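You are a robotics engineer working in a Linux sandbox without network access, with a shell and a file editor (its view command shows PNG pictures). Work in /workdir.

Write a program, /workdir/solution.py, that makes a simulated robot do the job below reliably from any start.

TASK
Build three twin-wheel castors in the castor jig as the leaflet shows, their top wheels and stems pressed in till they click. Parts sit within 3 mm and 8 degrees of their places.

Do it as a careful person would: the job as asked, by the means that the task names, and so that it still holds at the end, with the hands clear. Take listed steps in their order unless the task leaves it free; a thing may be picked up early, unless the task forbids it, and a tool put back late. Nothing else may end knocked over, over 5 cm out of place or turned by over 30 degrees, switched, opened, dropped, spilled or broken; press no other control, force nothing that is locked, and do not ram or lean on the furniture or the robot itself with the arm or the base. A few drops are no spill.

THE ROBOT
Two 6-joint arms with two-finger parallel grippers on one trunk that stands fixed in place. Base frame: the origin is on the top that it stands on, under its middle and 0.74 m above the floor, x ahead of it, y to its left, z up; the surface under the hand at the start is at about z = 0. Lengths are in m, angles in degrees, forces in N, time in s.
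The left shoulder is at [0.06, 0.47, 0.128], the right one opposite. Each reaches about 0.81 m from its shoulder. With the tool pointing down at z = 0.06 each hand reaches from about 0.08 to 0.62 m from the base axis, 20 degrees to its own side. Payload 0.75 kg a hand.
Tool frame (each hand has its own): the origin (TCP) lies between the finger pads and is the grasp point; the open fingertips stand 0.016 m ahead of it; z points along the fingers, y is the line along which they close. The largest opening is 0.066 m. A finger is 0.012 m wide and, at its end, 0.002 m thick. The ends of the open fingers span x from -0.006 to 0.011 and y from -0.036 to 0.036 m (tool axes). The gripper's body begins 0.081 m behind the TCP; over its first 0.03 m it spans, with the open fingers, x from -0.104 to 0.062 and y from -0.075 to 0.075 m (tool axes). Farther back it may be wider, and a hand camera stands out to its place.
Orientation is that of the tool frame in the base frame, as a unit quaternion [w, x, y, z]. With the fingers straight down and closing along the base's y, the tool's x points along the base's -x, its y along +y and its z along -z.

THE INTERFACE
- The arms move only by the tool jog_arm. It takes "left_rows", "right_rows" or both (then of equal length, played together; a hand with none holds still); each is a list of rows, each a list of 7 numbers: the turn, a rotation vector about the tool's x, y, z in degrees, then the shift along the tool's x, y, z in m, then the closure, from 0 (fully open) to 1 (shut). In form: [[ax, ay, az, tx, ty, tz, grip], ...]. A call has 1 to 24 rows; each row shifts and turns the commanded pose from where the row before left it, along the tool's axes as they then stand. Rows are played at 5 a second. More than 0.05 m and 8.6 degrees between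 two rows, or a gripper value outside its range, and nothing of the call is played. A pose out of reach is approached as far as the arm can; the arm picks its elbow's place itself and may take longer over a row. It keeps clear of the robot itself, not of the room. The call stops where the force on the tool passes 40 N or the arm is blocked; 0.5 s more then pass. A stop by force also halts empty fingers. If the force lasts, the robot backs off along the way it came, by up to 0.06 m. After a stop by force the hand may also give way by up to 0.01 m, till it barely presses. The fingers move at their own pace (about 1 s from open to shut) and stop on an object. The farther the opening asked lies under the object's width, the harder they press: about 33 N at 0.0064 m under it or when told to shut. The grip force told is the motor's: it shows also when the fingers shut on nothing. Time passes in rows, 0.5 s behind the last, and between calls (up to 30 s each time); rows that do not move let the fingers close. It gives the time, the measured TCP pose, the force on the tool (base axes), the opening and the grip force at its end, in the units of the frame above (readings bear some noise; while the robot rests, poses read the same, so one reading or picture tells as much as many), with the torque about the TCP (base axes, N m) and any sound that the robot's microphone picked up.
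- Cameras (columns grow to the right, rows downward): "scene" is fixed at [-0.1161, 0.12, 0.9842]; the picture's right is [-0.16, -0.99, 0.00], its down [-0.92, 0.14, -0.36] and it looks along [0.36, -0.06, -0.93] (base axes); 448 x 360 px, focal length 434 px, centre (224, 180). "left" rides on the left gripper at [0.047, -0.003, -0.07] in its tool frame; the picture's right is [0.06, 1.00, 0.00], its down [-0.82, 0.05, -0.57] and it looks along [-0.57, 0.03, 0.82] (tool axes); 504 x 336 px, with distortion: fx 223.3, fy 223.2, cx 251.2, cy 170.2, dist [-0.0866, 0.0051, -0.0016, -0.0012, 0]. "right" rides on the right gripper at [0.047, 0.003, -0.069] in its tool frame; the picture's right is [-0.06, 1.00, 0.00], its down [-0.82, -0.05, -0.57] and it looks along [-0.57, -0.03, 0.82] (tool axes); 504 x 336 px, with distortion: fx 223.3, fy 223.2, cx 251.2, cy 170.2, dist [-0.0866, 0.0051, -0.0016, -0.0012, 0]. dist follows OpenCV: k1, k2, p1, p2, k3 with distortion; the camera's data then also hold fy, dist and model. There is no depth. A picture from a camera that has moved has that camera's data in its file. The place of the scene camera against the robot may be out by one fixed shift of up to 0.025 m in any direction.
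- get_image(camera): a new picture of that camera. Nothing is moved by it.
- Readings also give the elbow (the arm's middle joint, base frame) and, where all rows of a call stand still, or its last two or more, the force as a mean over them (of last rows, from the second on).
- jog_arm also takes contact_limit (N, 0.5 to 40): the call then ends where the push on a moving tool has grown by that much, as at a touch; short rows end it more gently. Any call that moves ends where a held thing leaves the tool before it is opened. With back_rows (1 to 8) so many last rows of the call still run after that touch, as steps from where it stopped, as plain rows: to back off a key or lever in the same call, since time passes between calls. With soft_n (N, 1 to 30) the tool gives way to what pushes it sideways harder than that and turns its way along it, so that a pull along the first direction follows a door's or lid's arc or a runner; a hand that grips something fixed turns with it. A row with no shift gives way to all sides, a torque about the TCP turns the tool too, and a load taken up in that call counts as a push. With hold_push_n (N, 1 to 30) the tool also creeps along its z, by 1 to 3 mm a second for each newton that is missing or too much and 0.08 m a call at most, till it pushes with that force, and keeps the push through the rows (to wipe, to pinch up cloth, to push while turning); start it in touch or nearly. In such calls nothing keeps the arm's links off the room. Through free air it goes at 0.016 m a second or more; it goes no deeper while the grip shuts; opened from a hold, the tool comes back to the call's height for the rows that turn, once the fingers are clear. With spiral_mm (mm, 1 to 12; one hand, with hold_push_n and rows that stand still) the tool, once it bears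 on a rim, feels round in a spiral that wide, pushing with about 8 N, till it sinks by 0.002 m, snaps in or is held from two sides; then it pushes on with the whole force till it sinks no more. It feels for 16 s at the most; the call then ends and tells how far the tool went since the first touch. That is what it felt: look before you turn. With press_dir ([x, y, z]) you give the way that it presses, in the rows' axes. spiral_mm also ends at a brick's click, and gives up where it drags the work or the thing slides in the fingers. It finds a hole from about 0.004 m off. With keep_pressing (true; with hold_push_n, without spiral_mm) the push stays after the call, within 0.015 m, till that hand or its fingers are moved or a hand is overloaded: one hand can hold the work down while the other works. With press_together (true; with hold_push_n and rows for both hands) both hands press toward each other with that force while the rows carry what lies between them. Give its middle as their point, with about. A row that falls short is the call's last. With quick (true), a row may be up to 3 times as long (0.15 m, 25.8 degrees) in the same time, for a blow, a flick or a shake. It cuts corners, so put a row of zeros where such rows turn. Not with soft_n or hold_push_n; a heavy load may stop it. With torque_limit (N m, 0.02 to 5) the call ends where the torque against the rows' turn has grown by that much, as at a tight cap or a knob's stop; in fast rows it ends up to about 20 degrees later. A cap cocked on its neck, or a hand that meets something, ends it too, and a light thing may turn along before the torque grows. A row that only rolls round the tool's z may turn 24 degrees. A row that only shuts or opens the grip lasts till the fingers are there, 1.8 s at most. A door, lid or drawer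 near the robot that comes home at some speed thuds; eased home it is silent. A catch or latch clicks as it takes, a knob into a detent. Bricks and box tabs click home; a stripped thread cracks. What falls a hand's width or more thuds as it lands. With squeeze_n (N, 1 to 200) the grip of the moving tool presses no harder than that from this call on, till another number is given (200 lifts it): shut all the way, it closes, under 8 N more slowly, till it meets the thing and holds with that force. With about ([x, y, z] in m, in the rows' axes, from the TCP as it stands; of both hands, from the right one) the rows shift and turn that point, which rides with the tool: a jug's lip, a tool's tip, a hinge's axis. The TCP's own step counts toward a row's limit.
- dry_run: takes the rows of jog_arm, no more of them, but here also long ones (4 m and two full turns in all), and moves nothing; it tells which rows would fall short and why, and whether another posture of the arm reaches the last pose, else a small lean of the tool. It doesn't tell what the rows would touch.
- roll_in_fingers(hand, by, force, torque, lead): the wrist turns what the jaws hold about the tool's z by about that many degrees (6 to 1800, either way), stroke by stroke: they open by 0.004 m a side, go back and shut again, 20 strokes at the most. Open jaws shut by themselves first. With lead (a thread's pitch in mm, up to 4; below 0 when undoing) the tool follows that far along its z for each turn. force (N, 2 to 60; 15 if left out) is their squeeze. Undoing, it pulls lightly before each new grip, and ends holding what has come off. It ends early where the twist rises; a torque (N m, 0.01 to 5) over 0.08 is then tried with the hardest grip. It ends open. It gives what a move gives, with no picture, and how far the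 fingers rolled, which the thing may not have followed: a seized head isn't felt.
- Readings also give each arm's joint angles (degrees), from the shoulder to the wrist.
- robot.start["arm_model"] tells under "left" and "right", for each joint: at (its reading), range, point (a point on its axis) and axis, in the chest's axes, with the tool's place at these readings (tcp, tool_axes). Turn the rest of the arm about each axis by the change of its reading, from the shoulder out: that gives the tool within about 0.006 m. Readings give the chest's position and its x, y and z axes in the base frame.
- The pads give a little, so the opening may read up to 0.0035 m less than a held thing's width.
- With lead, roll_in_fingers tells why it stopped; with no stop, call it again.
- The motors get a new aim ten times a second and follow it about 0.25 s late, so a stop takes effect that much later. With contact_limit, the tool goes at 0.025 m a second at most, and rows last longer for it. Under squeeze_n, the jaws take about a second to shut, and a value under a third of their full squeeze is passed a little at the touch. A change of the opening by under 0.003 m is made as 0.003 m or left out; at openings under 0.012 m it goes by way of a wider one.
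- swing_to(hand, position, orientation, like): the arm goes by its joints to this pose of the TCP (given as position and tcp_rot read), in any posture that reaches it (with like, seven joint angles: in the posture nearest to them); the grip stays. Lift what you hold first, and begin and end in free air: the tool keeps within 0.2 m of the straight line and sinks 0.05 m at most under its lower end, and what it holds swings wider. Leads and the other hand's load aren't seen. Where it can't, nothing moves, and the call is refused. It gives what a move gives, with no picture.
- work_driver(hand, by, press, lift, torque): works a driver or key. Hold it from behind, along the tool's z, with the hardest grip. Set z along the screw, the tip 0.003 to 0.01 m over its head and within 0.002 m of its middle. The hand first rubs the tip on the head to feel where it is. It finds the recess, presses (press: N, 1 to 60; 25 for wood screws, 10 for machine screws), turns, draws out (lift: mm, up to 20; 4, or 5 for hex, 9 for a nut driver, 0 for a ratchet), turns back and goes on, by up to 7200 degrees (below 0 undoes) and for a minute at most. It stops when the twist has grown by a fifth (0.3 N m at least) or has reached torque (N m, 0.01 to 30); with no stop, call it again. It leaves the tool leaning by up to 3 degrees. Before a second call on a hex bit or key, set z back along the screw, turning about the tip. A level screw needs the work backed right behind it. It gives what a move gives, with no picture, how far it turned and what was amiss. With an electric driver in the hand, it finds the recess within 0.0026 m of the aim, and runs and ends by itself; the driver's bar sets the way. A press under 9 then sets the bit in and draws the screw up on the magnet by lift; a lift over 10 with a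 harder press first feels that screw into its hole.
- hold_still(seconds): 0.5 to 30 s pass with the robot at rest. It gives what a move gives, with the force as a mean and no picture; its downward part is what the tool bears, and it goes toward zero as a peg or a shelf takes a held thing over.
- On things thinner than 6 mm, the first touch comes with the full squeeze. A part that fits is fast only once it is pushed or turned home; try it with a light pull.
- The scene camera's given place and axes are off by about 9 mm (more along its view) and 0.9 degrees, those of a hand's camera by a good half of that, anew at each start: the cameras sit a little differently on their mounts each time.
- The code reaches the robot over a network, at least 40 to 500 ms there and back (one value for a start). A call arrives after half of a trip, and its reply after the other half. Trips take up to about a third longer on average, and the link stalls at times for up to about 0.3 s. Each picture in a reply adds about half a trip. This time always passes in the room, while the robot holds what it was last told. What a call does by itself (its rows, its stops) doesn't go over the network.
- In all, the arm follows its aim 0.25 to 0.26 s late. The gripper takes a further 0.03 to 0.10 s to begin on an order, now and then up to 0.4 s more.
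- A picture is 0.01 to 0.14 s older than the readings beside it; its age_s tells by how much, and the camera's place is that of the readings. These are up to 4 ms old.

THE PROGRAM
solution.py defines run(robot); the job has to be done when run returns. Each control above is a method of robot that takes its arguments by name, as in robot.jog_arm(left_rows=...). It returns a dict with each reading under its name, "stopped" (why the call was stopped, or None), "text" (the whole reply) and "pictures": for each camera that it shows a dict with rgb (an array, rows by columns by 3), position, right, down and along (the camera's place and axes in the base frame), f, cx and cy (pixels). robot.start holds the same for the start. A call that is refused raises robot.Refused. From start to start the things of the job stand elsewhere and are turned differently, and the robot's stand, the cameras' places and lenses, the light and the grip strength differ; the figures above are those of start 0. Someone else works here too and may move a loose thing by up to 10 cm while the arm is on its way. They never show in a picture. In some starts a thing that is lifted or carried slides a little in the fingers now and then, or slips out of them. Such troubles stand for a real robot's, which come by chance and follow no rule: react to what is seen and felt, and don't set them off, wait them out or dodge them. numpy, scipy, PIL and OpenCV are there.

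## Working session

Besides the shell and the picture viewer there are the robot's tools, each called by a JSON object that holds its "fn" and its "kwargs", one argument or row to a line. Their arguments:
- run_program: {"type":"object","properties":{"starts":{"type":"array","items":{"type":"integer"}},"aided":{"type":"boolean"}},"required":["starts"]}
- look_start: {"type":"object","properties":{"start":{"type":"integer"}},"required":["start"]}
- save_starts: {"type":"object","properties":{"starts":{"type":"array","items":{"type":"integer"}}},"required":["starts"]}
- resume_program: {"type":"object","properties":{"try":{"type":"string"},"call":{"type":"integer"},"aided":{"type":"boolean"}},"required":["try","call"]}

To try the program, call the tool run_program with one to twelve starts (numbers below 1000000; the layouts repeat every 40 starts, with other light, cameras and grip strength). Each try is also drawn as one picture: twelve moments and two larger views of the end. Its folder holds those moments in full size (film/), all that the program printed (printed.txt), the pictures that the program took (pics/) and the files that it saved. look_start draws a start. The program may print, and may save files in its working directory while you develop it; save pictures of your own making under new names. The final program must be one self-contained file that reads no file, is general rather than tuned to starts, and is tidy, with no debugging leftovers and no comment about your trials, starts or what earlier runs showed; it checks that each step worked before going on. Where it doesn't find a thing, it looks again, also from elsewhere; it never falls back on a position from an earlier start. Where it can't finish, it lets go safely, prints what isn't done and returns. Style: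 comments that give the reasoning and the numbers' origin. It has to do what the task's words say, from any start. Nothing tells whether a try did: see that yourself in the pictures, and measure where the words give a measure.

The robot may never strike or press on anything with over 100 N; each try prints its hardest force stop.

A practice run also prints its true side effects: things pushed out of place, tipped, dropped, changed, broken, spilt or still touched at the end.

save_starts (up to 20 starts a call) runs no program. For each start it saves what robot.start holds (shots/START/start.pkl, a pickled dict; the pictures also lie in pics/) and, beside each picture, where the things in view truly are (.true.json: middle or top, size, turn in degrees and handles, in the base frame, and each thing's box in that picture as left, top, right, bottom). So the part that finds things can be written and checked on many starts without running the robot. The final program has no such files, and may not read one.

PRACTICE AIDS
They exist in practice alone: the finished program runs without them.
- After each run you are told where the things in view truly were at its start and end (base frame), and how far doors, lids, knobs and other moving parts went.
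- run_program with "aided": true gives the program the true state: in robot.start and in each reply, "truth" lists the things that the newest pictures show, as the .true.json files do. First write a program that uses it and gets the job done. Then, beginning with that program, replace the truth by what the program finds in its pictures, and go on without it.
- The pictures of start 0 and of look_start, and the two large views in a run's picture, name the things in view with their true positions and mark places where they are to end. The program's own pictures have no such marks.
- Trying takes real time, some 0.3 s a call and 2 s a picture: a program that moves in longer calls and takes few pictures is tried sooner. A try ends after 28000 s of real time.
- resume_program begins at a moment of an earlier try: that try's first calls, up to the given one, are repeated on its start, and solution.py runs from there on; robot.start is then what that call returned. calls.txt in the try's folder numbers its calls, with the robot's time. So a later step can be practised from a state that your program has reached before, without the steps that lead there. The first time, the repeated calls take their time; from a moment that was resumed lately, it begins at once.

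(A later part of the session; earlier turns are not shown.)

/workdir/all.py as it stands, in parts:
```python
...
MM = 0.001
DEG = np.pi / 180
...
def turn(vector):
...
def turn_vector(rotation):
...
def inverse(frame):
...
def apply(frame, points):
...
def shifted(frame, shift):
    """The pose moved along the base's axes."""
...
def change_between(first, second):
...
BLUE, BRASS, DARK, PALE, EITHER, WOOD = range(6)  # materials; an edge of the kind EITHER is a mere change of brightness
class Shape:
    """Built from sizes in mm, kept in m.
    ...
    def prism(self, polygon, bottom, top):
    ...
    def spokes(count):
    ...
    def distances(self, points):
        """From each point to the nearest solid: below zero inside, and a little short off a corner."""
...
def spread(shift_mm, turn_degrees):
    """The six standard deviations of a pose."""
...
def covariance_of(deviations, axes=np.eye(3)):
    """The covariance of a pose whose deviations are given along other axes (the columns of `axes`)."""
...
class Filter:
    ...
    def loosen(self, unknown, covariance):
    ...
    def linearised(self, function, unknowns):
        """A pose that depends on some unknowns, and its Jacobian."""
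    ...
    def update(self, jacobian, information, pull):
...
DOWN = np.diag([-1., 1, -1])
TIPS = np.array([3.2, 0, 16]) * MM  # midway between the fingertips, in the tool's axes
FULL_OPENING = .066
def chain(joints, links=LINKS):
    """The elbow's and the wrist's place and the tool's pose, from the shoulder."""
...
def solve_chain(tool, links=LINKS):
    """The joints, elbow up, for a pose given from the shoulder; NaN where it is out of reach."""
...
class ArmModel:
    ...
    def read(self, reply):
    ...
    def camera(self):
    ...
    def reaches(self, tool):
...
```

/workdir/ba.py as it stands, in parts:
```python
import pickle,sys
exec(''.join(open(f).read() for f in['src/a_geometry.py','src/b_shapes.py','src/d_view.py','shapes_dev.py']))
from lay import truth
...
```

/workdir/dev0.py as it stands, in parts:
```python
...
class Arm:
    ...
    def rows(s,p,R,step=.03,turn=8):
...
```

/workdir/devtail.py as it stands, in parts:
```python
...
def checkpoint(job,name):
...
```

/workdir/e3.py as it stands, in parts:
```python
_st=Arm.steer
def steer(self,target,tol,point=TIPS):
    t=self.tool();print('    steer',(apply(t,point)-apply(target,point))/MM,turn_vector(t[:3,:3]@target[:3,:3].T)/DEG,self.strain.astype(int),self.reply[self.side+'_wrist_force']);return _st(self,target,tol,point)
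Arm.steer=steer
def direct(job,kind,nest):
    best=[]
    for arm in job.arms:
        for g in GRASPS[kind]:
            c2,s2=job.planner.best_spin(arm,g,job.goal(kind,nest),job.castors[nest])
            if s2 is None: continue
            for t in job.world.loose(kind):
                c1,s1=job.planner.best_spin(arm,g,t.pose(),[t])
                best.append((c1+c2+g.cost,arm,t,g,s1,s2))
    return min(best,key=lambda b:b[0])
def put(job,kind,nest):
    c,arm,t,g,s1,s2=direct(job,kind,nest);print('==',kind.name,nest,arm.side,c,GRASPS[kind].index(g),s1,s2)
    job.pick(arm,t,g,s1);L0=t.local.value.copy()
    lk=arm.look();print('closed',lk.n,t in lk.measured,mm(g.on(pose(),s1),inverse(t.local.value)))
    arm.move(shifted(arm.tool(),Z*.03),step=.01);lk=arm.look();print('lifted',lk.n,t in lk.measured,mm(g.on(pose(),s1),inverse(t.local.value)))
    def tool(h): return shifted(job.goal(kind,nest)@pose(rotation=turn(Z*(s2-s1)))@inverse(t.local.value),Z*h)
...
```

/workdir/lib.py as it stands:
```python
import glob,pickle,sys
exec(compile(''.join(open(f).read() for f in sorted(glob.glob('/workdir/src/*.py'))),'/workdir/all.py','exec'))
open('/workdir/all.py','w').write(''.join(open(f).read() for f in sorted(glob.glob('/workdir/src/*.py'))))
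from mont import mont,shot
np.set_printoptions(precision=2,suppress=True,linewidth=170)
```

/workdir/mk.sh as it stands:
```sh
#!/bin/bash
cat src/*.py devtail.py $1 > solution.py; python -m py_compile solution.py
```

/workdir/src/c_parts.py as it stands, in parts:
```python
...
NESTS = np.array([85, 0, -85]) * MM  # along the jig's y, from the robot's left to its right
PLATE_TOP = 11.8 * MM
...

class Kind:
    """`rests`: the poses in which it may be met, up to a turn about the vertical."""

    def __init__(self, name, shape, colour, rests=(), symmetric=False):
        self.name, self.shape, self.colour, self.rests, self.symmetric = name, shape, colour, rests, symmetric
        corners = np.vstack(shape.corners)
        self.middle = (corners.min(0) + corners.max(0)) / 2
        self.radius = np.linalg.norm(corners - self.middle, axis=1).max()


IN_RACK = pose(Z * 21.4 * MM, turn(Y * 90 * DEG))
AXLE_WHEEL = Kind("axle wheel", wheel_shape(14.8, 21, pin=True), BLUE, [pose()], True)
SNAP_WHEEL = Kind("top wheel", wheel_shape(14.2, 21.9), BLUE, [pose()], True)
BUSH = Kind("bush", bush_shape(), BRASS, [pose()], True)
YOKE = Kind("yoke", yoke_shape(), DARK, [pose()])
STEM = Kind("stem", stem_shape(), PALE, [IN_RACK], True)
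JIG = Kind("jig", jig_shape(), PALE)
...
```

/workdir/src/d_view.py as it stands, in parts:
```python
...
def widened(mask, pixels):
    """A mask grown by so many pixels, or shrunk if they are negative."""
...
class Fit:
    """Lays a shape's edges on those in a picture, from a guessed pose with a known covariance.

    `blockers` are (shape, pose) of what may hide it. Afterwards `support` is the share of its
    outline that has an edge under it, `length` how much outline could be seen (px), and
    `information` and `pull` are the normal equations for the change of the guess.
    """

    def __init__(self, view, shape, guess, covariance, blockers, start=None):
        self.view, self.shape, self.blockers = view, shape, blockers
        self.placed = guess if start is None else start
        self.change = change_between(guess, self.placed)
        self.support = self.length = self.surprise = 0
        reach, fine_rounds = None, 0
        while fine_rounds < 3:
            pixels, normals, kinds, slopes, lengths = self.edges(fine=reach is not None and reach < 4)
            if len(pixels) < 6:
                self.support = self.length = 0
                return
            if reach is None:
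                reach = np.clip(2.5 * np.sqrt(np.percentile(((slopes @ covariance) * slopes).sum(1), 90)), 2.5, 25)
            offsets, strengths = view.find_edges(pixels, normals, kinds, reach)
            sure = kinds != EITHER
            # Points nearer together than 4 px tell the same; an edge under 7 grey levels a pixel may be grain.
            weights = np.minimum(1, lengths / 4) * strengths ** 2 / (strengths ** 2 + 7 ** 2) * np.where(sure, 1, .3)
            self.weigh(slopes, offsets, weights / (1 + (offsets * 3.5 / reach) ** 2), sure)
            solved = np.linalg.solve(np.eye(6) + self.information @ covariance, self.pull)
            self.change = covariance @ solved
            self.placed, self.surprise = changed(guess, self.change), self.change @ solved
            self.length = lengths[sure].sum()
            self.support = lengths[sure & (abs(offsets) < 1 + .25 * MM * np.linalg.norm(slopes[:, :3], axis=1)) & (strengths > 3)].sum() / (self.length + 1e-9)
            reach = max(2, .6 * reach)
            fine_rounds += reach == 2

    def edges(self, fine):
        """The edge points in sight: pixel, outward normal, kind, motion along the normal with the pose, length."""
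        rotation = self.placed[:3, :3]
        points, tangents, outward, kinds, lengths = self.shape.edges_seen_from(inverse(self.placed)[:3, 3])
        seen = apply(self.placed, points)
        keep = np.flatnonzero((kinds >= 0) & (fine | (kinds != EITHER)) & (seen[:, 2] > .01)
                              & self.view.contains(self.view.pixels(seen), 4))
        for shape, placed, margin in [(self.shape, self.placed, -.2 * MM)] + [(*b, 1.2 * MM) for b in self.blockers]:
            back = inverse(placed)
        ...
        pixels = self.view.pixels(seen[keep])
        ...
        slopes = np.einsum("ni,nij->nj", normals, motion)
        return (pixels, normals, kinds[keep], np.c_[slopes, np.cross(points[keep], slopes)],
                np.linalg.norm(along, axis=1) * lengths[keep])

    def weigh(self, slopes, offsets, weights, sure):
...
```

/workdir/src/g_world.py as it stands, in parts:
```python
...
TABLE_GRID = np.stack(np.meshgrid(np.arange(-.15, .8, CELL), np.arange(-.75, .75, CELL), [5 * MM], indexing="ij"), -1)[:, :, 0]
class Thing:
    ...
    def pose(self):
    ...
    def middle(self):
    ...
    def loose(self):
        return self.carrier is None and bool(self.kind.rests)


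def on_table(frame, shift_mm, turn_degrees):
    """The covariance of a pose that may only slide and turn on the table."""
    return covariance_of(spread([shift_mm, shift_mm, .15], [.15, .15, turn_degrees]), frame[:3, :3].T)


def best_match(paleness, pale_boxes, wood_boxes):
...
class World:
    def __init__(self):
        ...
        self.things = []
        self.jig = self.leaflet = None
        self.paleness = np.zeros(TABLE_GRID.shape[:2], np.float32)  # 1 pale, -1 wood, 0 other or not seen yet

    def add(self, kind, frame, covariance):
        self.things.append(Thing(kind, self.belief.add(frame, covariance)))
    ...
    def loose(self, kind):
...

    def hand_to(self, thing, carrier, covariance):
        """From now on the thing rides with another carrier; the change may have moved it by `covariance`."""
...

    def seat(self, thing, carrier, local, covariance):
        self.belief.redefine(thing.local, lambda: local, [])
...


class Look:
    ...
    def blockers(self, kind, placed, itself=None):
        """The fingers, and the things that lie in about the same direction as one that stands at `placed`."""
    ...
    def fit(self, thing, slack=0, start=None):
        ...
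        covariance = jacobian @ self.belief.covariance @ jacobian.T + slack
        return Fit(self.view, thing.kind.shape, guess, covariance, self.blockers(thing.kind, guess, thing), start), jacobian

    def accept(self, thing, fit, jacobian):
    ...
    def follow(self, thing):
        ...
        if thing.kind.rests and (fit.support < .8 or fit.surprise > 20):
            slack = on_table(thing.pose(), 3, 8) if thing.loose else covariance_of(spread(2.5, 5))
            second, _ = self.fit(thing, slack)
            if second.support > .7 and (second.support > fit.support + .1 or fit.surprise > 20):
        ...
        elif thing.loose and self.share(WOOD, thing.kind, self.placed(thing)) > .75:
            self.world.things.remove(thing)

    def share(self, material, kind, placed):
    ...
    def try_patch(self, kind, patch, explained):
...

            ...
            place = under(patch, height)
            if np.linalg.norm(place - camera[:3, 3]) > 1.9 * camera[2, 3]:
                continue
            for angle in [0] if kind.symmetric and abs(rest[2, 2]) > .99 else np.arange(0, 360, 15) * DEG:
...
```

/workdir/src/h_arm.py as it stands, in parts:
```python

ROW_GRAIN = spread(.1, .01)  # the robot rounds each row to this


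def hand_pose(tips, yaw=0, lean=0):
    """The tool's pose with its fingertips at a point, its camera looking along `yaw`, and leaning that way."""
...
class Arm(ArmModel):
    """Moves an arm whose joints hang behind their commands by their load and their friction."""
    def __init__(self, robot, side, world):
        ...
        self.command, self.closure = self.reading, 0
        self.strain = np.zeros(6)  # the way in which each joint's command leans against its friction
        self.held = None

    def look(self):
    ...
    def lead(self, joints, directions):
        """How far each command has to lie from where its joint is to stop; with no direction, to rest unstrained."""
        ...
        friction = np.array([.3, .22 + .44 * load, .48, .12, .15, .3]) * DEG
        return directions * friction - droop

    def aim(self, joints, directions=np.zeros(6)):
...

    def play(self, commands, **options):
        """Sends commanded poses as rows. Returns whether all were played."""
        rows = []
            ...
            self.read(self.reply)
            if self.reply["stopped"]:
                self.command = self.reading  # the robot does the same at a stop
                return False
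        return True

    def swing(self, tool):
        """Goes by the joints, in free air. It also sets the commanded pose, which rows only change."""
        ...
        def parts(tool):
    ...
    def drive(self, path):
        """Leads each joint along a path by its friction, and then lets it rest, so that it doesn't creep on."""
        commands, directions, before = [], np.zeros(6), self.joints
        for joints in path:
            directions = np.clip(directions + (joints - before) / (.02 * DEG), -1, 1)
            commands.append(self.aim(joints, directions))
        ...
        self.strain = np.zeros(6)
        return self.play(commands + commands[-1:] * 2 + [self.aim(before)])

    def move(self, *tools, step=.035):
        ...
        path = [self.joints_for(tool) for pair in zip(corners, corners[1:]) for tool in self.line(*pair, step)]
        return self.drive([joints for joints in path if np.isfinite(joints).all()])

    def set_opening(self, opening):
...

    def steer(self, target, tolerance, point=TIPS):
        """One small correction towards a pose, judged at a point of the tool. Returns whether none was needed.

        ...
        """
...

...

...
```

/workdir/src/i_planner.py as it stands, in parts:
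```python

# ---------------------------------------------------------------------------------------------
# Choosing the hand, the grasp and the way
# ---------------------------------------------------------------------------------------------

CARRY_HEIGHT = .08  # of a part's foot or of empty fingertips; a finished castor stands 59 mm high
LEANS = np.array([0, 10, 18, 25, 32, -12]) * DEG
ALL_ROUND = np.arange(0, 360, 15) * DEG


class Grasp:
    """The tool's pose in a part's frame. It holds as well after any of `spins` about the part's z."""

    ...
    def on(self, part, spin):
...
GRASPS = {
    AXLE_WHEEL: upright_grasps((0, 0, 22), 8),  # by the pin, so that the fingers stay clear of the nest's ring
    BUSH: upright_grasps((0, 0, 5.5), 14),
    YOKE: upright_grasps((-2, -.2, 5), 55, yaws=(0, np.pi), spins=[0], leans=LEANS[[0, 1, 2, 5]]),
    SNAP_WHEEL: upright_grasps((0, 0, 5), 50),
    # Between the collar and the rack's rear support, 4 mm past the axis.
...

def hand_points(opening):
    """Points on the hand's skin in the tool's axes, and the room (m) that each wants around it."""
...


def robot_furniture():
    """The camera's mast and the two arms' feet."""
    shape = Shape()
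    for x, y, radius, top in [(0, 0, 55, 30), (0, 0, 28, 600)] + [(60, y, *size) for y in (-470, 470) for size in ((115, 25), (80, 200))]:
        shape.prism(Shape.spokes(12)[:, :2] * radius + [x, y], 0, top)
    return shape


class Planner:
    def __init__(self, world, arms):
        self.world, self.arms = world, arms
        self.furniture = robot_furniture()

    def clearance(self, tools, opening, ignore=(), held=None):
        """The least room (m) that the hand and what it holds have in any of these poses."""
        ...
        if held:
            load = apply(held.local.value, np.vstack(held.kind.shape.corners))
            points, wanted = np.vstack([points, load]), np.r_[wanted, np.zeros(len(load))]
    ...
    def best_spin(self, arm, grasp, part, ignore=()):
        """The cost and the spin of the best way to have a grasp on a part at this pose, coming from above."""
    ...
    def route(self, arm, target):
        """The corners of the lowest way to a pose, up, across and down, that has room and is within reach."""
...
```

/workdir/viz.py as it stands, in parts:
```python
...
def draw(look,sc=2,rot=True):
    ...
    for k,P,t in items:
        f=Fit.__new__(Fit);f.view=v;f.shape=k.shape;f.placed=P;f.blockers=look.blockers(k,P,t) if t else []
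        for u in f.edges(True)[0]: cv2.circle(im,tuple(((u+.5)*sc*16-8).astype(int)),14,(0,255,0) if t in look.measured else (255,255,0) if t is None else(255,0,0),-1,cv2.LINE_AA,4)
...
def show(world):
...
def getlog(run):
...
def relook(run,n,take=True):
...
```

```bash
cd /workdir && python - <<'E'
def sub(p,a,b):
    s=open(p).read();assert a in s,(p,a);open(p,'w').write(s.replace(a,b,1))
# --- arm
p='src/h_arm.py';s=open(p).read()
s=s[:s.index('    def steer(')]
s+='''    def relax(self):
        self.play([self.aim(self.joints)] * 2)

    def error(self, target, point, joints=None):
        tool = self.tool(joints)
        return np.r_[apply(target, point) - apply(tool, point), turn_vector(target[:3, :3] @ tool[:3, :3].T)]

    def steer(self, target, tolerance, point, push=np.zeros(3)):
        """One small move to a pose, judged at a point of the tool, there pushing with a force (N).

        Each start of a joint scatters by nearly a millimetre, so as few as possible are moved, and
        friction holds the others. Returns by how much each has fallen short.
        """
        miss = self.error(target, point)
        jacobian = np.stack([(miss - self.error(target, point, self.joints + nudge)) / 1e-5 for nudge in np.eye(6) * 1e-5], 1)
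        weights = np.repeat([3, 1], 3) / tolerance
        choices = [[3, 4, *more] for count in range(5) for more in itertools.combinations((1, 0, 5, 2), count)]
        for moving in choices[-1:] if push.any() else choices:
            step = np.zeros(6)
            step[moving] = np.linalg.lstsq(jacobian[:, moving] * weights[:, None], miss * weights, rcond=None)[0]
            if (abs(miss - jacobian @ step) < .7 * tolerance).all():
                break
        wanted, strain = self.joints + step, push @ jacobian[:3] / STIFFNESS
        directions = np.clip((step + strain) / (np.array([.05, .05, .1, .2, .3, .2]) * DEG), -1, 1)
        aims = solve_chain(shifted(self.command, -self.shoulder))
        aims[moving] = (wanted + strain + self.lead(wanted, directions))[moving]
        self.play([shifted(chain(aims)[2], self.shoulder)] * 2)
        return (wanted - self.joints) * (step != 0)

    def settle(self, target, tolerance, point=TIPS):
        """Steers in free air till the pose is met, and learns from what is missed each time."""
        for _ in range(6):
            if (abs(self.error(target, point)) < tolerance).all():
                break
            self.trim += .3 * np.clip(self.steer(target, tolerance, point), -.5 * DEG, .5 * DEG)
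'''
open(p,'w').write(s)
sub(p,'''        self.strain = np.zeros(6)  # the way in which each joint's command leans against its friction
        self.held = None
''','''        self.trim = np.zeros(6)  # what the joints need beyond their usual lead, in about this posture
        self.held, self.heard = None, ""
''')
sub(p,"return directions * friction - droop","return directions * friction - droop + self.trim")
sub(p,'''        self.strain = np.zeros(6)
        return self.play(''','''        self.play(''')
sub(p,'''        commands, directions, before = [], np.zeros(6), self.joints
''','''        commands, directions, before = [], np.zeros(6), self.joints
        self.trim *= np.exp(-2 * np.linalg.norm(path[-1] - before))
''')
sub(p,"        return self.drive([joints for joints in path if np.isfinite(joints).all()])","        self.drive([joints for joints in path if np.isfinite(joints).all()] or [self.joints])")
sub(p,'''    def play(self, commands, **options):
        """Sends commanded poses as rows. Returns whether all were played."""''','''    def play(self, commands, **options):
        """Sends commanded poses as rows."""''')
sub(p,'''            if self.reply["stopped"]:
                self.command = self.reading  # the robot does the same at a stop
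                return False
        return True
''','''            self.heard += str(self.reply.get("heard") or "")
            if self.reply["stopped"]:
                self.command = self.reading  # the robot does the same at a stop
                raise Setback(f"the {self.side} arm was stopped: {self.reply['stopped']}")
''')
sub(p,'''ROW_GRAIN = spread(.1, .01)  # the robot rounds each row to this
''','''# ---------------------------------------------------------------------------------------------
# Moving an arm
# ---------------------------------------------------------------------------------------------

ROW_GRAIN = spread(.1, .01)                       # the robot rounds each row to this
STIFFNESS = np.array([80, 265, 220, 50, 55, 25])  # N m per radian, from the joints' lag under a known push


class Setback(Exception):
    """A step has not worked; it may be tried again."""
''')
# --- fit: lower edges only against wood
p='src/d_view.py'
sub(p,'''    def __init__(self, view, shape, guess, covariance, blockers, start=None):
        self.view, self.shape, self.blockers = view, shape, blockers
''','''    def __init__(self, view, shape, guess, covariance, blockers, start=None, doubtful_below=-np.inf):
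        self.view, self.shape, self.blockers, self.doubtful_below = view, shape, blockers, doubtful_below
''')
sub(p,'''        return (pixels, normals, kinds[keep], np.c_[slopes, np.cross(points[keep], slopes)],
                np.linalg.norm(along, axis=1) * lengths[keep])
''','''        columns, rows = np.rint(pixels + 4 * normals).astype(int).T
        clear = (points[keep, 2] > self.doubtful_below) | (self.view.materials[rows, columns] == WOOD)
        return [column[clear] for column in (pixels, normals, kinds[keep], np.c_[slopes, np.cross(points[keep], slopes)],
                                             np.linalg.norm(along, axis=1) * lengths[keep])]
''')
sub(p,'''    `blockers` are (shape, pose) of what may hide it. Afterwards `support` is the share of its
    outline that has an edge under it, `length` how much outline could be seen (px), and
    `information` and `pull` are the normal equations for the change of the guess.
''','''    `blockers` are (shape, pose) of what may hide it. Edges under the height `doubtful_below` count only
    against wood, for on steel they run into their own mirror image. Afterwards `support` is the share
    of the outline that has an edge under it, `length` how much outline could be seen (px), and
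    `information` and `pull` are the normal equations for the change of the guess.
''')
p='src/c_parts.py'
sub(p,'''        self.middle = (corners.min(0) + corners.max(0)) / 2
''','''        self.corners, self.height = corners, corners[:, 2].max()
        self.middle = (corners.min(0) + corners.max(0)) / 2
''')
sub(p,'''class Kind:''','''def robot_furniture():
    """The camera's mast and the two arms' feet."""
    shape = Shape()
    for x, y, radius, top in [(0, 0, 55, 30), (0, 0, 28, 600)] + [(60, y, *size) for y in (-470, 470) for size in ((115, 25), (80, 200))]:
        shape.prism(Shape.spokes(12)[:, :2] * radius + [x, y], 0, top)
    return shape


class Kind:''')
p='src/i_planner.py';s=open(p).read()
s=s[:s.index('def robot_furniture')]+s[s.index('class Planner'):]
s=s.replace("        self.furniture = robot_furniture()\n","").replace("self.furniture","self.world.furniture").replace("np.vstack(held.kind.shape.corners)","held.kind.corners")
open(p,'w').write(s)
p='src/g_world.py'
sub(p,'''        self.jig = self.leaflet = None
''','''        self.jig = self.leaflet = None
        self.furniture = robot_furniture()
        self.lost_at = []  # where parts have gone missing
''')
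sub(p,'''    def hand_to(self''','''    def lose(self, thing):
        if thing in self.things:
            self.things.remove(thing)
            self.lost_at.append(thing.middle())

    def hand_to(self''')
sub(p,"            self.world.things.remove(thing)\n","            self.world.lose(thing)\n")
sub(p,'''        return Fit(self.view, thing.kind.shape, guess, covariance, self.blockers(thing.kind, guess, thing), start), jacobian
''','''        doubtful = thing.kind.height - 2 * MM if thing.carrier and thing.kind in (BUSH, YOKE) else 12 * MM if thing.carrier and thing.kind.colour == BLUE else -np.inf
        return Fit(self.view, thing.kind.shape, guess, covariance, self.blockers(thing.kind, guess, thing), start, doubtful), jacobian
''')
s=open(p).read()
s=s.replace("        doubtful = thing.kind.height - 2 * MM if thing.carrier and thing.kind in (BUSH, YOKE) else 12 * MM if thing.carrier and thing.kind.colour == BLUE else -np.inf\n","        doubtful = 13 * MM if thing.carrier and thing.kind is not STEM else -np.inf  # the upper rims lie just above this\n")
s=s.replace('''            slack = on_table(thing.pose(), 3, 8) if thing.loose else covariance_of(spread(2.5, 5))
''','''            slack = thing.slack()
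''')
s=s.replace('''        return self.carrier is None and bool(self.kind.rests)
''','''        return self.carrier is None and bool(self.kind.rests)

    def slack(self):
        """How it may have moved unnoticed: between two flat fingers, on the table, or by its play in the jig."""
        if isinstance(self.carrier, ArmModel):
            return covariance_of(spread([3, .3, 3], [1, 6, 2]), self.local.value[:3, :3].T)
        return on_table(self.pose(), 3, 8) if self.loose else on_table(self.pose(), 1, 2)
''')
s=s.replace('''            if np.linalg.norm(place - camera[:3, 3]) > 1.9 * camera[2, 3]:
''','''            if np.linalg.norm(place - camera[:3, 3]) > 1.9 * camera[2, 3] or self.world.furniture.distances(place[None]) < -3 * MM:
''')
open(p,'w').write(s)
E
cat >> src/i_planner.py <<'E'

    def ways(self, kind, frame, ignore):
        """The cost of each hand and grasp for a part at a pose."""
        return {(arm, grasp): grasp.cost / 2 + self.best_spin(arm, grasp, frame, ignore)[0]
                for arm in self.arms for grasp in GRASPS[kind]}

    def choose(self, kind, castors):
        """The part to fetch next, its castor, the hand, the grasp, and whether that grasp gets it there.

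        The parts are shared out among the castors so that as few as possible need setting down on the way.
        """
        things = self.world.loose(kind)
        placing = {castor: self.ways(kind, castor.goal(kind), castor.nearby(kind)) for castor in castors}
        plans = {}
        for thing in things:
            taking = self.ways(kind, thing.pose(), [thing])
            for castor, costs in placing.items():
                relay = RELAY_COST + min(costs.values())
                way = min(taking, key=lambda way: taking[way] + min(costs[way], relay))
                plans[thing, castor] = min(taking[way] + min(costs[way], relay), NO_WAY), thing, castor, *way, costs[way] <= relay
        count = min(len(things), len(castors))
        shares = [[plans[pair] for pair in zip(some_things, some_castors)] for some_things in itertools.permutations(things, count)
                  for some_castors in itertools.combinations(castors, count)]
        cost, *plan = min(min(shares, key=lambda share: sum(plan[0] for plan in share)), key=lambda plan: plan[0])
        if cost >= NO_WAY:
            raise Setback(f"no {kind.name} can be taken where it lies")
        return plan

    def free_spots(self, kind):
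        """Places on the table with room for a part and for the fingers around it."""
        spots = TABLE_GRID[::5, ::5][widened(self.world.paleness < 0, -3)[::5, ::5]]
        shapes = [(thing.kind.shape, thing.pose()) for thing in self.world.things if not isinstance(thing.carrier, Arm)]
        for shape, frame in shapes + [(self.world.furniture, pose())]:
            spots = spots[shape.distances(apply(inverse(frame), spots)) > kind.radius + 10 * MM]
        return spots * [1, 1, 0]

    def resting_place(self, arm, castor):
        """Where a hand is to set its part down so that it can then be taken to its castor."""
        kind, grasp = arm.held.kind, grasp_of(arm.held)
        onward = self.ways(kind, castor.goal(kind), castor.nearby(kind))
        taker = min(onward, key=onward.get)[0]
        spots = self.free_spots(kind)
        reach = np.max([abs(np.linalg.norm((spots - hand.shoulder)[:, :2], axis=1) - .35) for hand in (arm, taker)], axis=0)
        best = np.inf, None
        for spot in spots[np.argsort(reach + .3 * np.linalg.norm(spots - [.25, 0, 0], axis=1))][:150]:
            for yaw in [0] if kind.symmetric else np.array([0, 35, -35]) * DEG:
                frame = pose(rotation=turn(Z * yaw))
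                frame = shifted(frame, spot - apply(frame, kind.middle) * [1, 1, 0])
                cost = self.best_spin(arm, grasp, frame, [arm.held])[0]
                if cost < best[0]:
                    cost += min(way[1].cost / 2 + onward[way] + self.best_spin(*way, frame, [arm.held])[0]
                                for way in sorted(onward, key=onward.get)[:3]) - min(onward.values())
                    best = min(best, (cost, frame), key=lambda option: option[0])
            if best[0] < 1.2:
                break
        return best[1]
E
python - <<'E'
def sub(p,a,b):
    s=open(p).read();assert a in s,(p,a);open(p,'w').write(s.replace(a,b,1))
p='/workdir/src/i_planner.py'
sub(p,'''ALL_ROUND = np.arange(0, 360, 15) * DEG
''','''ALL_ROUND = np.arange(0, 360, 15) * DEG
RELAY_COST, NO_WAY = 4, 1000
''')
sub(p,'''def hand_points(''','''def grasp_of(held):
    """The grasp as it truly is."""
    like = GRASPS[held.kind][0]
    return Grasp(inverse(held.local.value), like.width / MM, like.spins, 0)


def hand_points(''')
E
cat > src/j_job.py <<'E'


# ---------------------------------------------------------------------------------------------
# The job
# ---------------------------------------------------------------------------------------------

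# Fingertip x and y, and the camera's yaw and lean, for the left hand; the right one mirrors them. The fingers
# leave a strip of 0.18 m in view, and these strips cover what the arms reach. The yaws tell the wrist's errors.
SURVEY = [(.21, .10, 0, 0), (.25, .12, -90, 0), (.30, .15, -180, 0), (.25, .40, 0, 0), (.36, .28, 0, 0),
          (.13, .22, -180, 10), (.38, .03, 0, 5), (.42, .33, 0, 18)]
SURVEY_HEIGHT = .29  # above the leaflet's top edge
HOVER_HEIGHT = .055  # above any loose part


class Seat:
    """A part's place on the part that carries it, the way it comes from, and how far out it first meets something."""

    def __init__(self, carrier, place, way, entry, clicks=False):
        self.carrier, self.place, self.way, self.entry, self.clicks = carrier, place, way, entry * MM, clicks


SEATS = {  # in the leaflet's order
    AXLE_WHEEL: Seat(JIG, pose(Z * PLATE_TOP), Z, 6.5),
    BUSH: Seat(AXLE_WHEEL, pose(Z * 14.8 * MM), Z, 27),
    YOKE: Seat(AXLE_WHEEL, pose(Z * 14.8 * MM), Z, 27),
    SNAP_WHEEL: Seat(AXLE_WHEEL, pose(Z * 31.6 * MM), Z, 10.5, clicks=True),
    STEM: Seat(YOKE, pose(np.array([-40.5, 18, 8]) * MM, IN_RACK[:3, :3]), -X, 18, clicks=True),
}


class Castor:
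    """A nest and what has been built in it."""

    def __init__(self, name, jig, offset):
        self.name, self.offset, self.parts = name, offset, {JIG: jig}

    def local(self, kind):
        return shifted(SEATS[kind].place, Y * self.offset * (kind is AXLE_WHEEL))

    def goal(self, kind):
        return self.parts[SEATS[kind].carrier].pose() @ self.local(kind)

    def nearby(self, kind):
        """What the fingers have to come close to in fitting a part."""
        return [thing for thing in self.parts.values() if thing.kind is not JIG or kind is STEM]


def tolerance(kind, aside, along, way=Z):
    """How closely a hand is steered (mm). The turn of a round part about its axis hardly matters."""
    return spread(aside + (along - aside) * abs(way), 1 + 3 * abs(way) * (kind.symmetric and (kind is not STEM or way[0] != 0)))


class Job:
    def __init__(self, robot):
        self.world = World()
        self.arms = [Arm(robot, side, self.world) for side in ("left", "right")]
        self.planner = Planner(self.world, self.arms)
        self.castors = []

    def begin(self):
        for arm in self.arms:
            arm.swing(pose([*arm.reading[:2, 3], SURVEY_HEIGHT + .02], DOWN))
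            arm.move(self.parking(arm))
        for arm in self.arms:
            for view in SURVEY[:3]:
                self.survey(arm, view)
        for arm in self.arms[::-1]:
            for view in SURVEY[3:]:
                if any(len(self.world.loose(kind)) < 3 for kind in GRASPS):
                    self.survey(arm, view)
        self.castors = [Castor(name, self.world.jig, offset) for name, offset in zip(("left", "middle", "right"), NESTS)]

    @staticmethod
    def parking(arm):
        return hand_pose([.26, .5 * arm.sign, SURVEY_HEIGHT])

    def survey(self, arm, view):
        x, y, yaw, lean = view
        self.travel(arm, hand_pose([x, y * arm.sign, SURVEY_HEIGHT], yaw * arm.sign * DEG, lean * DEG))
        arm.look()

    def travel(self, arm, target):
        for other in self.arms:
            if other is not arm and np.linalg.norm((other.tool() - self.parking(other))[:3, 3]) > .05:
                other.move(*self.planner.route(other, self.parking(other)))
        arm.move(*self.planner.route(arm, target))

    def add_part(self, kind, castors):
        thing, castor, arm, grasp, direct = self.planner.choose(kind, castors)
        self.pick(arm, thing, grasp)
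        if direct:
            self.fit(arm, castor)
        else:
            self.set_down(arm, castor)

    def pick(self, arm, thing, grasp):
        def tool(raised=0):
            spin = self.planner.best_spin(arm, grasp, thing.pose(), [thing])[1] if raised else chosen
            return shifted(grasp.on(thing.pose(), spin), Z * raised)

        kind = thing.kind
        chosen = self.planner.best_spin(arm, grasp, thing.pose(), [thing])[1]

        def tool(raised=0):
            return shifted(grasp.on(thing.pose(), chosen), Z * raised)

        def look():
            if thing not in arm.look().measured:
                self.world.lose(thing)
            if thing not in self.world.loose(kind):
                raise Setback(f"the {kind.name} is not where it was")

        hover = HOVER_HEIGHT - apply(tool(), TIPS)[2]
        arm.closure = 1 - grasp.opening / FULL_OPENING
        self.travel(arm, tool(hover))
        look()
        if self.planner.clearance([tool(), tool(.015)], grasp.opening, [thing]) < 0 or not arm.reaches(tool()):
            raise Setback(f"the {kind.name} has to be taken another way")
        over = apply(thing.pose(), kind.corners)[:, 2].max() + 3 * MM - apply(tool(), TIPS)[2]
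        arm.move(tool(over), step=.01)
        arm.settle(tool(over), tolerance(kind, 1.5, 4))
        if over > .017:
            arm.move(tool(4 * MM), step=6 * MM)
        arm.settle(tool(), tolerance(kind, 2, 3))
        look()
        arm.settle(tool(), tolerance(kind, .6 if kind is STEM else 1, 1))
        arm.set_opening(0)
        if not -4.5 * MM < arm.opening - grasp.width < 1.5 * MM:  # the pads give by up to 3.5 mm
            arm.set_opening(grasp.opening)
            raise Setback(f"the fingers have not closed well on the {kind.name}")
        self.world.hand_to(thing, arm, covariance_of(spread(.7, 1.5)))
        self.world.square_in_fingers(thing, inverse(grasp.on(pose(), chosen)))
        arm.held = thing
        arm.move(shifted(arm.tool(), Z * .025), step=8 * MM)
        arm.look()

    def fit(self, arm, castor):
        thing, kind, seat = arm.held, arm.held.kind, SEATS[arm.held.kind]
        spin = self.planner.best_spin(arm, grasp_of(thing), castor.goal(kind), castor.nearby(kind) + [thing])[1]
        if spin is None:
            raise Setback(f"the {kind.name} can't be fitted as it is held")

        def tool(gap):
            return shifted(grasp_of(thing).on(castor.goal(kind), spin), way() * gap)

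        def way():
            return castor.parts[seat.carrier].pose()[:3, :3] @ seat.way

        def nose():
            return apply(thing.local.value, Z * kind.height * (kind is STEM))

        self.travel(arm, tool(seat.entry + 10 * MM))
        arm.look()
        arm.settle(tool(seat.entry + 3 * MM), tolerance(kind, .8, 1.5, seat.way), nose())
        if not self.push_home(arm, tool, way(), nose(), seat):
            arm.relax()
            arm.move(tool(seat.entry + 10 * MM), step=5 * MM)
            raise Setback(f"the {kind.name} has not gone home")
        self.world.seat(thing, castor.parts[seat.carrier], castor.local(kind), on_table(castor.local(kind), .4, 1.5 * (kind is YOKE)))
        castor.parts[kind] = thing
        self.world.belief.loosen(castor.parts[AXLE_WHEEL].local, on_table(pose(), .4, 0))
        self.let_go(arm)

    @staticmethod
    def push_home(arm, tool, way, nose, seat):
        """Moves a part in by steps, pushing harder where it sticks. Returns whether it is home."""
        def gap():
            return -arm.error(tool(0), nose)[:3] @ way

        force, arm.heard = 0, ""
        for _ in range(30):
            before = gap()
            arm.steer(tool(before - (2 * MM if force else np.clip(before + 2 * MM, 2 * MM, 5.5 * MM))),
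                      tolerance(arm.held.kind, .5, 1, seat.way), nose, -way * force)
            if seat.clicks and ("snap" in arm.heard or "click" in arm.heard):
                return True
            if not seat.clicks and gap() < (1.8 if before - gap() < MM else .3) * MM:
                return True
            if before - gap() < MM:
                force += 3
                if force > (33 if seat.clicks and gap() < seat.entry - 4 * MM else 6):
                    break
        return False

    def set_down(self, arm, castor):
        thing = arm.held
        frame = self.planner.resting_place(arm, castor)
        spin = self.planner.best_spin(arm, grasp_of(thing), frame, [thing])[1]

        def tool(gap):
            return shifted(grasp_of(thing).on(frame, spin), Z * gap)

        self.travel(arm, tool(HOVER_HEIGHT))
        arm.look()
        arm.move(tool(4 * MM), step=.01)
        self.push_home(arm, tool, Z, thing.local.value[:3, 3], SEATS[AXLE_WHEEL])
        self.world.seat(thing, None, frame, on_table(frame, 2, 3))
        self.let_go(arm)

    def let_go(self, arm):
        thing, arm.held = arm.held, None
        arm.relax()
        arm.set_opening(grasp_of(thing).opening)
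        arm.move(shifted(arm.tool(), Z * .04), step=.01)
        return thing in arm.look().measured
E
python - <<'E'
def sub(p,a,b):
    s=open(p).read();assert a in s,(p,a);open(p,'w').write(s.replace(a,b,1))
sub('/workdir/src/g_world.py','''    def seat(self''','''    def square_in_fingers(self, thing, meant):
        """Shutting fingers bring a part to their middle and lay its sides flat on their own."""
        def offset():
            local = thing.local.value
            return pose(local[:3, 3] - meant[:3, 3], local[:3, :3] @ meant[:3, :3].T)

        self.belief.loosen(thing.local, covariance_of(spread([0, 2, 0], [3, 0, 3]), thing.local.value[:3, :3].T))
        value, jacobian = self.belief.linearised(offset, [thing.local])
        information = np.diag(1 / spread([np.inf, .3, np.inf], [.7, np.inf, 1.5]) ** 2)
        self.belief.update(jacobian, information, information @ change_between(value, pose()))

    def seat(self''')
s=open('/workdir/devtail.py').read()
s+='''
_st=Arm.steer
def steer(self,target,tol,point,push=np.zeros(3)):
    r=_st(self,target,tol,point,push)
    if VERBOSE: print('    steer',len(self.robot.log)-1,(-self.error(target,point)/spread(1,1)).round(1),''.join(str(i) for i in range(6) if r[i]!=0),'push',round(np.linalg.norm(push)),self.reply[self.side+'_wrist_force'],'z %.1f x %.1f'%(apply(self.tool(),point)[2]/MM,apply(self.tool(),point)[0]/MM),self.reply.get('heard',''))
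    return r
Arm.steer=steer;VERBOSE=True
_look2=Arm.look
def look2(self,*a,**k):
    L=self.held.local.value.copy() if self.held else None
    lk=_look2(self,*a,**k)
    print('  look',lk.n,self.side,' '.join(t.kind.name[:2]+('*' if t.carrier else '') for t in lk.measured),('held %s %.1f'%((np.r_[(self.held.local.value-L)[:3,3],turn_vector(self.held.local.value[:3,:3]@L[:3,:3].T)]/spread(1,1)).round(1),self.opening/MM)) if self.held else '')
    return lk
Arm.look=look2
_ch=Planner.choose
def choose(self,kind,castors):
    t0=time.process_time();p=_ch(self,kind,castors);print('== plan',kind.name,p[0].pose()[:2,3]/MM,p[1].name,p[2].side,GRASPS[kind].index(p[3]) if p[3] in GRASPS[kind] else '?',p[4],'%.1fs'%(time.process_time()-t0),'call',len(p[2].robot.log));return p
Planner.choose=choose
'''
open('/workdir/devtail.py','w').write(s)
E
cat > e6.py <<'E'
def main(robot):
    t0=time.time()
    job=Job(robot);job.begin();checkpoint(job,'begun')
    try:
      for kind in SEATS:
        while kind not in job.castors[1].parts: job.add_part(kind,job.castors[1:2])
        checkpoint(job,kind.name[:3]);print('real',time.time()-t0,time.process_time())
    except Setback as s: print('SETBACK',s)
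    print('\n'*3000)
E
./mk.sh e6.py
```

```text
(no output)
```

{"fn": "run_program", "kwargs": {
  "starts": [0]
}}

```text
start 0: the program ran to its end; ended at 215 s after 127 calls; force stops 0; side effects: none; picture: runs/013_start0/film.png
truly, at the start (base frame, m): axle wheel middle [0.135, 0.007, 0.021], turned -167.0 degrees; brass bush middle [0.218, -0.043, 0.008], turned 101.0 degrees; castor yoke middle [0.349, 0.171, 0.008], turned -78.0 degrees; axle wheel middle [0.373, 0.031, 0.021], turned -169.0 degrees; brass bush middle [0.14, 0.089, 0.008], turned 93.0 degrees; castor yoke middle [0.401, 0.266, 0.008], turned -125.0 degrees; axle wheel middle [0.245, 0.323, 0.021], turned 21.0 degrees; brass bush middle [0.217, 0.266, 0.008], turned 86.0 degrees; castor yoke middle [0.352, 0.425, 0.008], turned -111.0 degrees; snap wheel middle [0.374, -0.074, 0.008], turned 71.0 degrees; castor stem middle [0.237, -0.215, 0.021], turned -90.0 degrees; snap wheel middle [0.102, -0.23, 0.008], turned 166.0 degrees; castor stem middle [0.237, -0.261, 0.021], turned -90.0 degrees; snap wheel middle [0.351, -0.219, 0.008], turned -122.0 degrees; castor stem middle [0.237, -0.306, 0.021], turned -90.0 degrees; leaflet middle [0.586, 0.045, 0.133], turned -86.0 degrees
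truly, at the end (base frame, m): axle wheel middle [0.305, 0.0, 0.033], turned -151.0 degrees; brass bush middle [0.218, -0.043, 0.008], turned 101.0 degrees; castor yoke middle [0.349, 0.171, 0.008], turned -78.0 degrees; axle wheel middle [0.373, 0.031, 0.021], turned -169.0 degrees; brass bush middle [0.305, 0.001, 0.035], turned 109.0 degrees; castor yoke middle [0.401, 0.266, 0.008], turned -125.0 degrees; axle wheel middle [0.245, 0.323, 0.021], turned 21.0 degrees; brass bush middle [0.217, 0.266, 0.008], turned 86.0 degrees; castor yoke middle [0.291, 0.001, 0.035], turned -90.0 degrees; snap wheel middle [0.374, -0.074, 0.008], turned 71.0 degrees; castor stem middle [0.237, -0.214, 0.021], turned -89.0 degrees; snap wheel middle [0.305, 0.0, 0.052], turned 153.0 degrees; castor stem middle [0.237, -0.261, 0.021], turned -90.0 degrees; snap wheel middle [0.351, -0.219, 0.008], turned -122.0 degrees; castor stem middle [0.237, -0.306, 0.021], turned -90.0 degrees; leaflet middle [0.586, 0.045, 0.133], turned -86.0 degrees
```

```bash
cd /workdir && ls runs | tail -1; grep -v '^$' runs/013*/printed.txt | cut -c1-150 | head -230
```

```text
013_start0
  look 6 left ji le ax to ax bu yo yo st st 
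  look 8 left ji le to ax yo st st to to 
  look 10 left ji ax to ax bu yo yo st st to to bu st 
  look 14 right ji le ax to ax bu yo yo st st to to st to 
  look 16 right ji le ax ax bu yo yo to bu to bu yo 
  look 18 right ji ax to ax bu yo st st to to st bu 
  look 21 right ji to ax st st to st bu 
  look 23 right ji le to ax to 
  look 26 right to bu ax 
CHECKPOINT begun call 26
== plan axle wheel [138.91  13.75] middle left 0 True 0.5s call 27
  look 30 left ji st st ax 
    steer 33 [ 0.1 -0.7  1.3 -0.1 -0.1 -0.1] 134 push 0 [-0.1, 1.3, 3.5] z 23.4 x 139.0 
  look 34 left ji ax 
  look 37 left ji st st ax* held [-0.   0.  -0.  -0.1 -0.3 -0. ] 6.6
  look 39 left ji le ax to ax* bu held [ 0.   0.  -0.   0.1  0.2  0. ] 6.6
    steer 40 [-0.   0.5 -0.2  0.2  0.6  0.4] 134 push 0 [-5.8, 11.2, 1.4] z 21.1 x 309.0 
    steer 41 [ 0.6 -0.9  0.4 -0.3  0.3  0.3] 234 push 0 [1.4, -3.7, 3.2] z 16.0 x 309.6 
    steer 42 [-0.4 -0.2  1.8  0.1  0.6  0.4] 134 push 0 [-3.4, 6.9, 4.1] z 12.2 x 308.6 
    steer 43 [-0.4 -0.2  2.3  0.1  0.6  0.4] 134 push 0 [-5.9, 8.9, 3.7] z 12.1 x 308.6 
  look 47 left ji le ax to ax* bu 
CHECKPOINT axl call 47
real 89.75616478919983 9.4557163
== plan bush [141.4   94.94] middle left 0 True 0.6s call 48
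  look 49 left ji st bu bu 
    steer 51 [-0.5  0.5  0.4 -0.1 -0.3 -0.4] 1234 push 0 [-1.5, -1.7, 3.9] z 5.9 x 141.2 
  look 52 left ji bu bu 
  look 55 left ji bu* held [ 0.2  0.  -1.1  0.1  1.3 -0. ] 12.6
  look 57 left ji le ax to bu* ax* bu held [ 0.1 -0.  -0.4 -0.1 -0.2  0. ] 12.6
    steer 58 [ 1.  -0.6  1.4 -0.1 -0.6  0.2] 134 push 0 [-0.9, 2.0, 2.4] z 58.1 x 310.2 
    steer 59 [-0.9  1.3 -1.8  0.8  0.   0.2] 134 push 0 [-7.8, 14.1, -1.4] z 54.9 x 308.3 
    steer 60 [-0.1  0.1  0.2  0.2 -0.2  0.2] 134 push 0 [4.4, -8.0, -2.8] z 56.9 x 309.1 
    steer 61 [ 0.5 -1.1  2.1  0.2 -0.3  0.2] 134 push 0 [-2.9, 5.2, 2.7] z 53.5 x 309.7 
    steer 62 [-0.8  1.1 -4.3  0.4 -0.2  0.2] 234 push 0 [2.1, -5.0, 2.3] z 43.7 x 308.4 
    steer 63 [ 0.6 -0.8  1.1  0.  -0.3  0.2] 134 push 0 [-1.0, 3.2, 1.4] z 39.3 x 309.7 
    steer 64 [ 1.  -1.8  3.6 -0.  -0.4  0.2] 134 push 0 [-0.6, 0.4, 3.7] z 37.4 x 310.2 
    steer 65 [-0.8  0.3 -3.1  0.1 -0.2  0. ] 234 push 0 [1.4, -1.7, 3.5] z 28.8 x 308.4 
    steer 66 [ 0.5 -1.6  3.2 -0.3 -0.4  0.1] 134 push 0 [-0.7, 0.9, 5.0] z 28.0 x 309.6 
  look 70 left ji le to ax to bu* ax* bu 
CHECKPOINT bus call 70
real 122.44481253623962 12.124297321
== plan yoke [354.87 434.48] middle left 0 True 0.1s call 71
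  look 72 left le yo 
    steer 74 [-0.6 -0.1  0.1 -0.  -0.1  0. ] 1234 push 0 [1.4, -0.6, 3.9] z 5.1 x 352.6 
  look 75 left yo 
  look 78 left yo* held [ 0.1 -0.   0.1 -0.   0.4 -0.2] 54.3
  look 80 left ji le ax yo yo* to held [ 0.   0.  -0.  -0.1  0.1 -0. ] 54.3
    steer 81 [-0.4 -1.3 -1.1  0.3  0.2 -0. ] 134 push 0 [-5.2, 8.3, -0.4] z 55.7 x 309.2 
    steer 82 [ 0.8 -1.1  1.6  0.2 -0.1 -0. ] 134 push 0 [3.9, -9.3, -2.9] z 58.4 x 310.4 
    steer 83 [ 0.   0.7 -0.9  0.8  0.2 -0. ] 134 push 0 [-4.7, 9.7, -0.2] z 56.0 x 309.7 
    steer 84 [-0.3 -0.1  0.4  0.4  0.2 -0.1] 234 push 0 [-0.1, -2.6, 3.7] z 50.9 x 309.3 
    steer 85 [-0.1  0.3  0.8  0.5  0.2 -0.1] 234 push 0 [0.9, -2.4, 4.5] z 46.2 x 309.5 
    steer 86 [-0.7 -0.1  2.2  0.2  0.1 -0.1] 234 push 0 [1.2, -2.7, 2.7] z 42.9 x 308.9 
    steer 87 [-0.5  1.4 -1.   0.8  0.3 -0.1] 134 push 0 [-0.5, 0.0, 3.9] z 36.4 x 309.1 
    steer 88 [-0.5  0.5  0.5  0.4  0.3 -0.2] 234 push 0 [0.8, -1.5, 4.6] z 31.4 x 309.0 
    steer 89 [-1.1  1.6  0.9  0.6  0.4 -0.2] 134 push 0 [-5.8, 9.9, 2.9] z 26.9 x 308.5 
  look 93 left ji le ax yo yo* to ax* 
CHECKPOINT yok call 93
real 153.75785207748413 13.92110836
== plan top wheel [ 113.69 -224.5 ] middle right 0 True 0.6s call 94
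  look 96 right ji yo* st to bu 
    steer 98 [-0.5 -0.1  0.6  0.1 -0.1  0.1] 1234 push 0 [-1.0, 0.9, 3.4] z 5.7 x 112.9 
  look 99 right ji to bu 
  look 102 right ji st to* bu held [-0.  -0.   0.3 -0.1 -0.7  0. ] 48.9
  look 104 right ji le ax yo yo* to to* yo held [-0.   0.   0.2 -0.1  0.1 -0. ] 48.9
    steer 105 [ 0.6  0.1  1.   0.  -0.3 -0. ] 234 push 0 [4.6, 8.4, 1.9] z 58.3 x 309.8 
    steer 106 [-0.2 -0.9 -2.8 -0.7  0.2 -0. ] 134 push 0 [-2.8, -4.4, 1.5] z 50.0 x 308.9 
    steer 107 [ 0.5  0.6  0.6 -0.2 -0.   0. ] 234 push 0 [3.4, 7.2, 7.7] z 45.1 x 309.6 
    steer 108 [ 0.5  0.3  3.3 -0.3 -0.1 -0.1] 134 push 0 [0.4, -1.7, 7.9] z 45.1 x 309.6 
    steer 109 [ 0.5  0.6  1.8  0.1 -0.2  0. ] 012345 push 3 [3.2, 8.0, 12.2] z 44.8 x 309.7 
    steer 110 [ 0.5  0.6  2.   0.2 -0.1 -0.1] 012345 push 6 [2.1, 3.7, 13.9] z 44.8 x 309.7 
    steer 111 [ 0.4  0.6  2.   0.4 -0.1 -0.2] 012345 push 9 [4.8, 7.6, 15.9] z 44.8 x 309.6 
    steer 112 [ 0.4  0.5  2.   0.4 -0.2 -0.1] 012345 push 12 [3.3, 5.6, 17.4] z 44.8 x 309.5 
    steer 113 [ 0.2  0.2  2.   0.2 -0.2  0. ] 012345 push 15 [1.2, 1.3, 18.3] z 44.7 x 309.3 
    steer 114 [-0.1 -0.3  0.8  0.1 -0.2  0. ] 012345 push 18 [-2.2, -4.7, 20.4] z 43.5 x 309.1 snap
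  look 118 right ji le ax yo yo* to to* yo 
CHECKPOINT top call 118
real 192.01124906539917 16.651765713
== plan stem [ 247.66 -203.95] middle right 0 True 0.1s call 119
  look 120 right ji st st st bu 
    steer 122 [ 0.2  1.6  0.4  0.2  0.3 -0. ] 1234 push 0 [-0.1, 0.7, 3.3] z 17.9 x 254.6 
  look 123 right ji st st st 
    steer 124 [-1.2 -1.5 -1.1 -0.3  0.4 -0.3] 345 push 0 [2.5, 2.5, 1.1] z 16.5 x 252.7 
    steer 125 [ 0.5  0.2 -0.6  0.3 -0.1  0. ] 134 push 0 [3.9, 5.1, -4.1] z 17.0 x 254.3 
SETBACK the fingers have not closed well on the stem
```

```bash
cd /workdir && sed -i 's/f=Fit.__new__(Fit);/f=Fit.__new__(Fit);f.doubtful_below=-1;/' viz.py && python viz.py 013 120 -120 123 -123 -118 -70; python - <<'E'
from viz import *
L=getlog('013');print([(n,L[n][2].get('right_grip_width')) for n in range(123,128)])
lk=relook('013',123);show(lk.world)
E
```

```text
[(123, None), (124, 0.0228), (125, 0.0228), (126, 0.0144), (127, 0.0222)]
  jig [309.   11.6   0. ] 1.7 [0.82 0.79 0.   0.   0.   0.16] 0
  leaflet [494.1  56.8   0.6] 5.5 [1.52 1.39 0.82 0.21 0.94 0.35] 0
  axle wheel [239.1 332.7   0. ] -0.0 [ 1.18  0.85  0.14  0.15  0.15 15.  ] 15
  top wheel [ 361.3 -206.2   -0.1] -0.0 [ 1.03  0.83  0.12  0.15  0.15 15.  ] -11
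  axle wheel [375.6  44.3   0.2] 0.0 [ 0.82  0.83  0.11  0.12  0.12 15.  ] 156
  bush [212.4 275.2  -0. ] -0.0 [ 1.08  0.86  0.14  0.15  0.15 15.  ] 0
  yoke [360.1 187.3  -0. ] 13.8 [0.93 0.84 0.12 0.14 0.14 0.28] 0
  yoke [308.2  12.4  27. ] 1.3 [0.17 0.16 0.14 0.15 0.15 0.21] 0
  stem [ 247.3 -204.6   21.5] -179.0 [0.19 0.81 1.03 0.38 0.24 0.26] 0
  stem [ 248.8 -250.4   21.4] -178.3 [0.11 0.81 1.1  0.31 0.14 0.15] 0
  top wheel [380.2 -59.9  -0.1] -0.0 [ 0.85  0.83  0.1   0.14  0.14 15.  ] -47
  top wheel [308.7  11.8  43.8] 1.7 [0.24 0.24 0.15 0.15 0.15 0.  ] -27
  bush [309.1  10.7  27. ] 1.7 [0.3  0.38 0.21 0.21 0.21 2.  ] 0
  stem [ 249.9 -295.2   21.4] -177.3 [0.13 0.83 1.19 0.45 0.15 0.15] 0
  axle wheel [308.6  11.7  12.2] 1.7 [0.25 0.26 0.25 0.26 0.26 0.  ] 7
  bush [222.9 -33.7  -0.2] -0.0 [ 0.84  0.81  0.09  0.14  0.14 15.  ] 0
  yoke [408.  273.3  -0. ] -33.2 [1.12 0.95 0.15 0.15 0.15 0.6 ] 0
```

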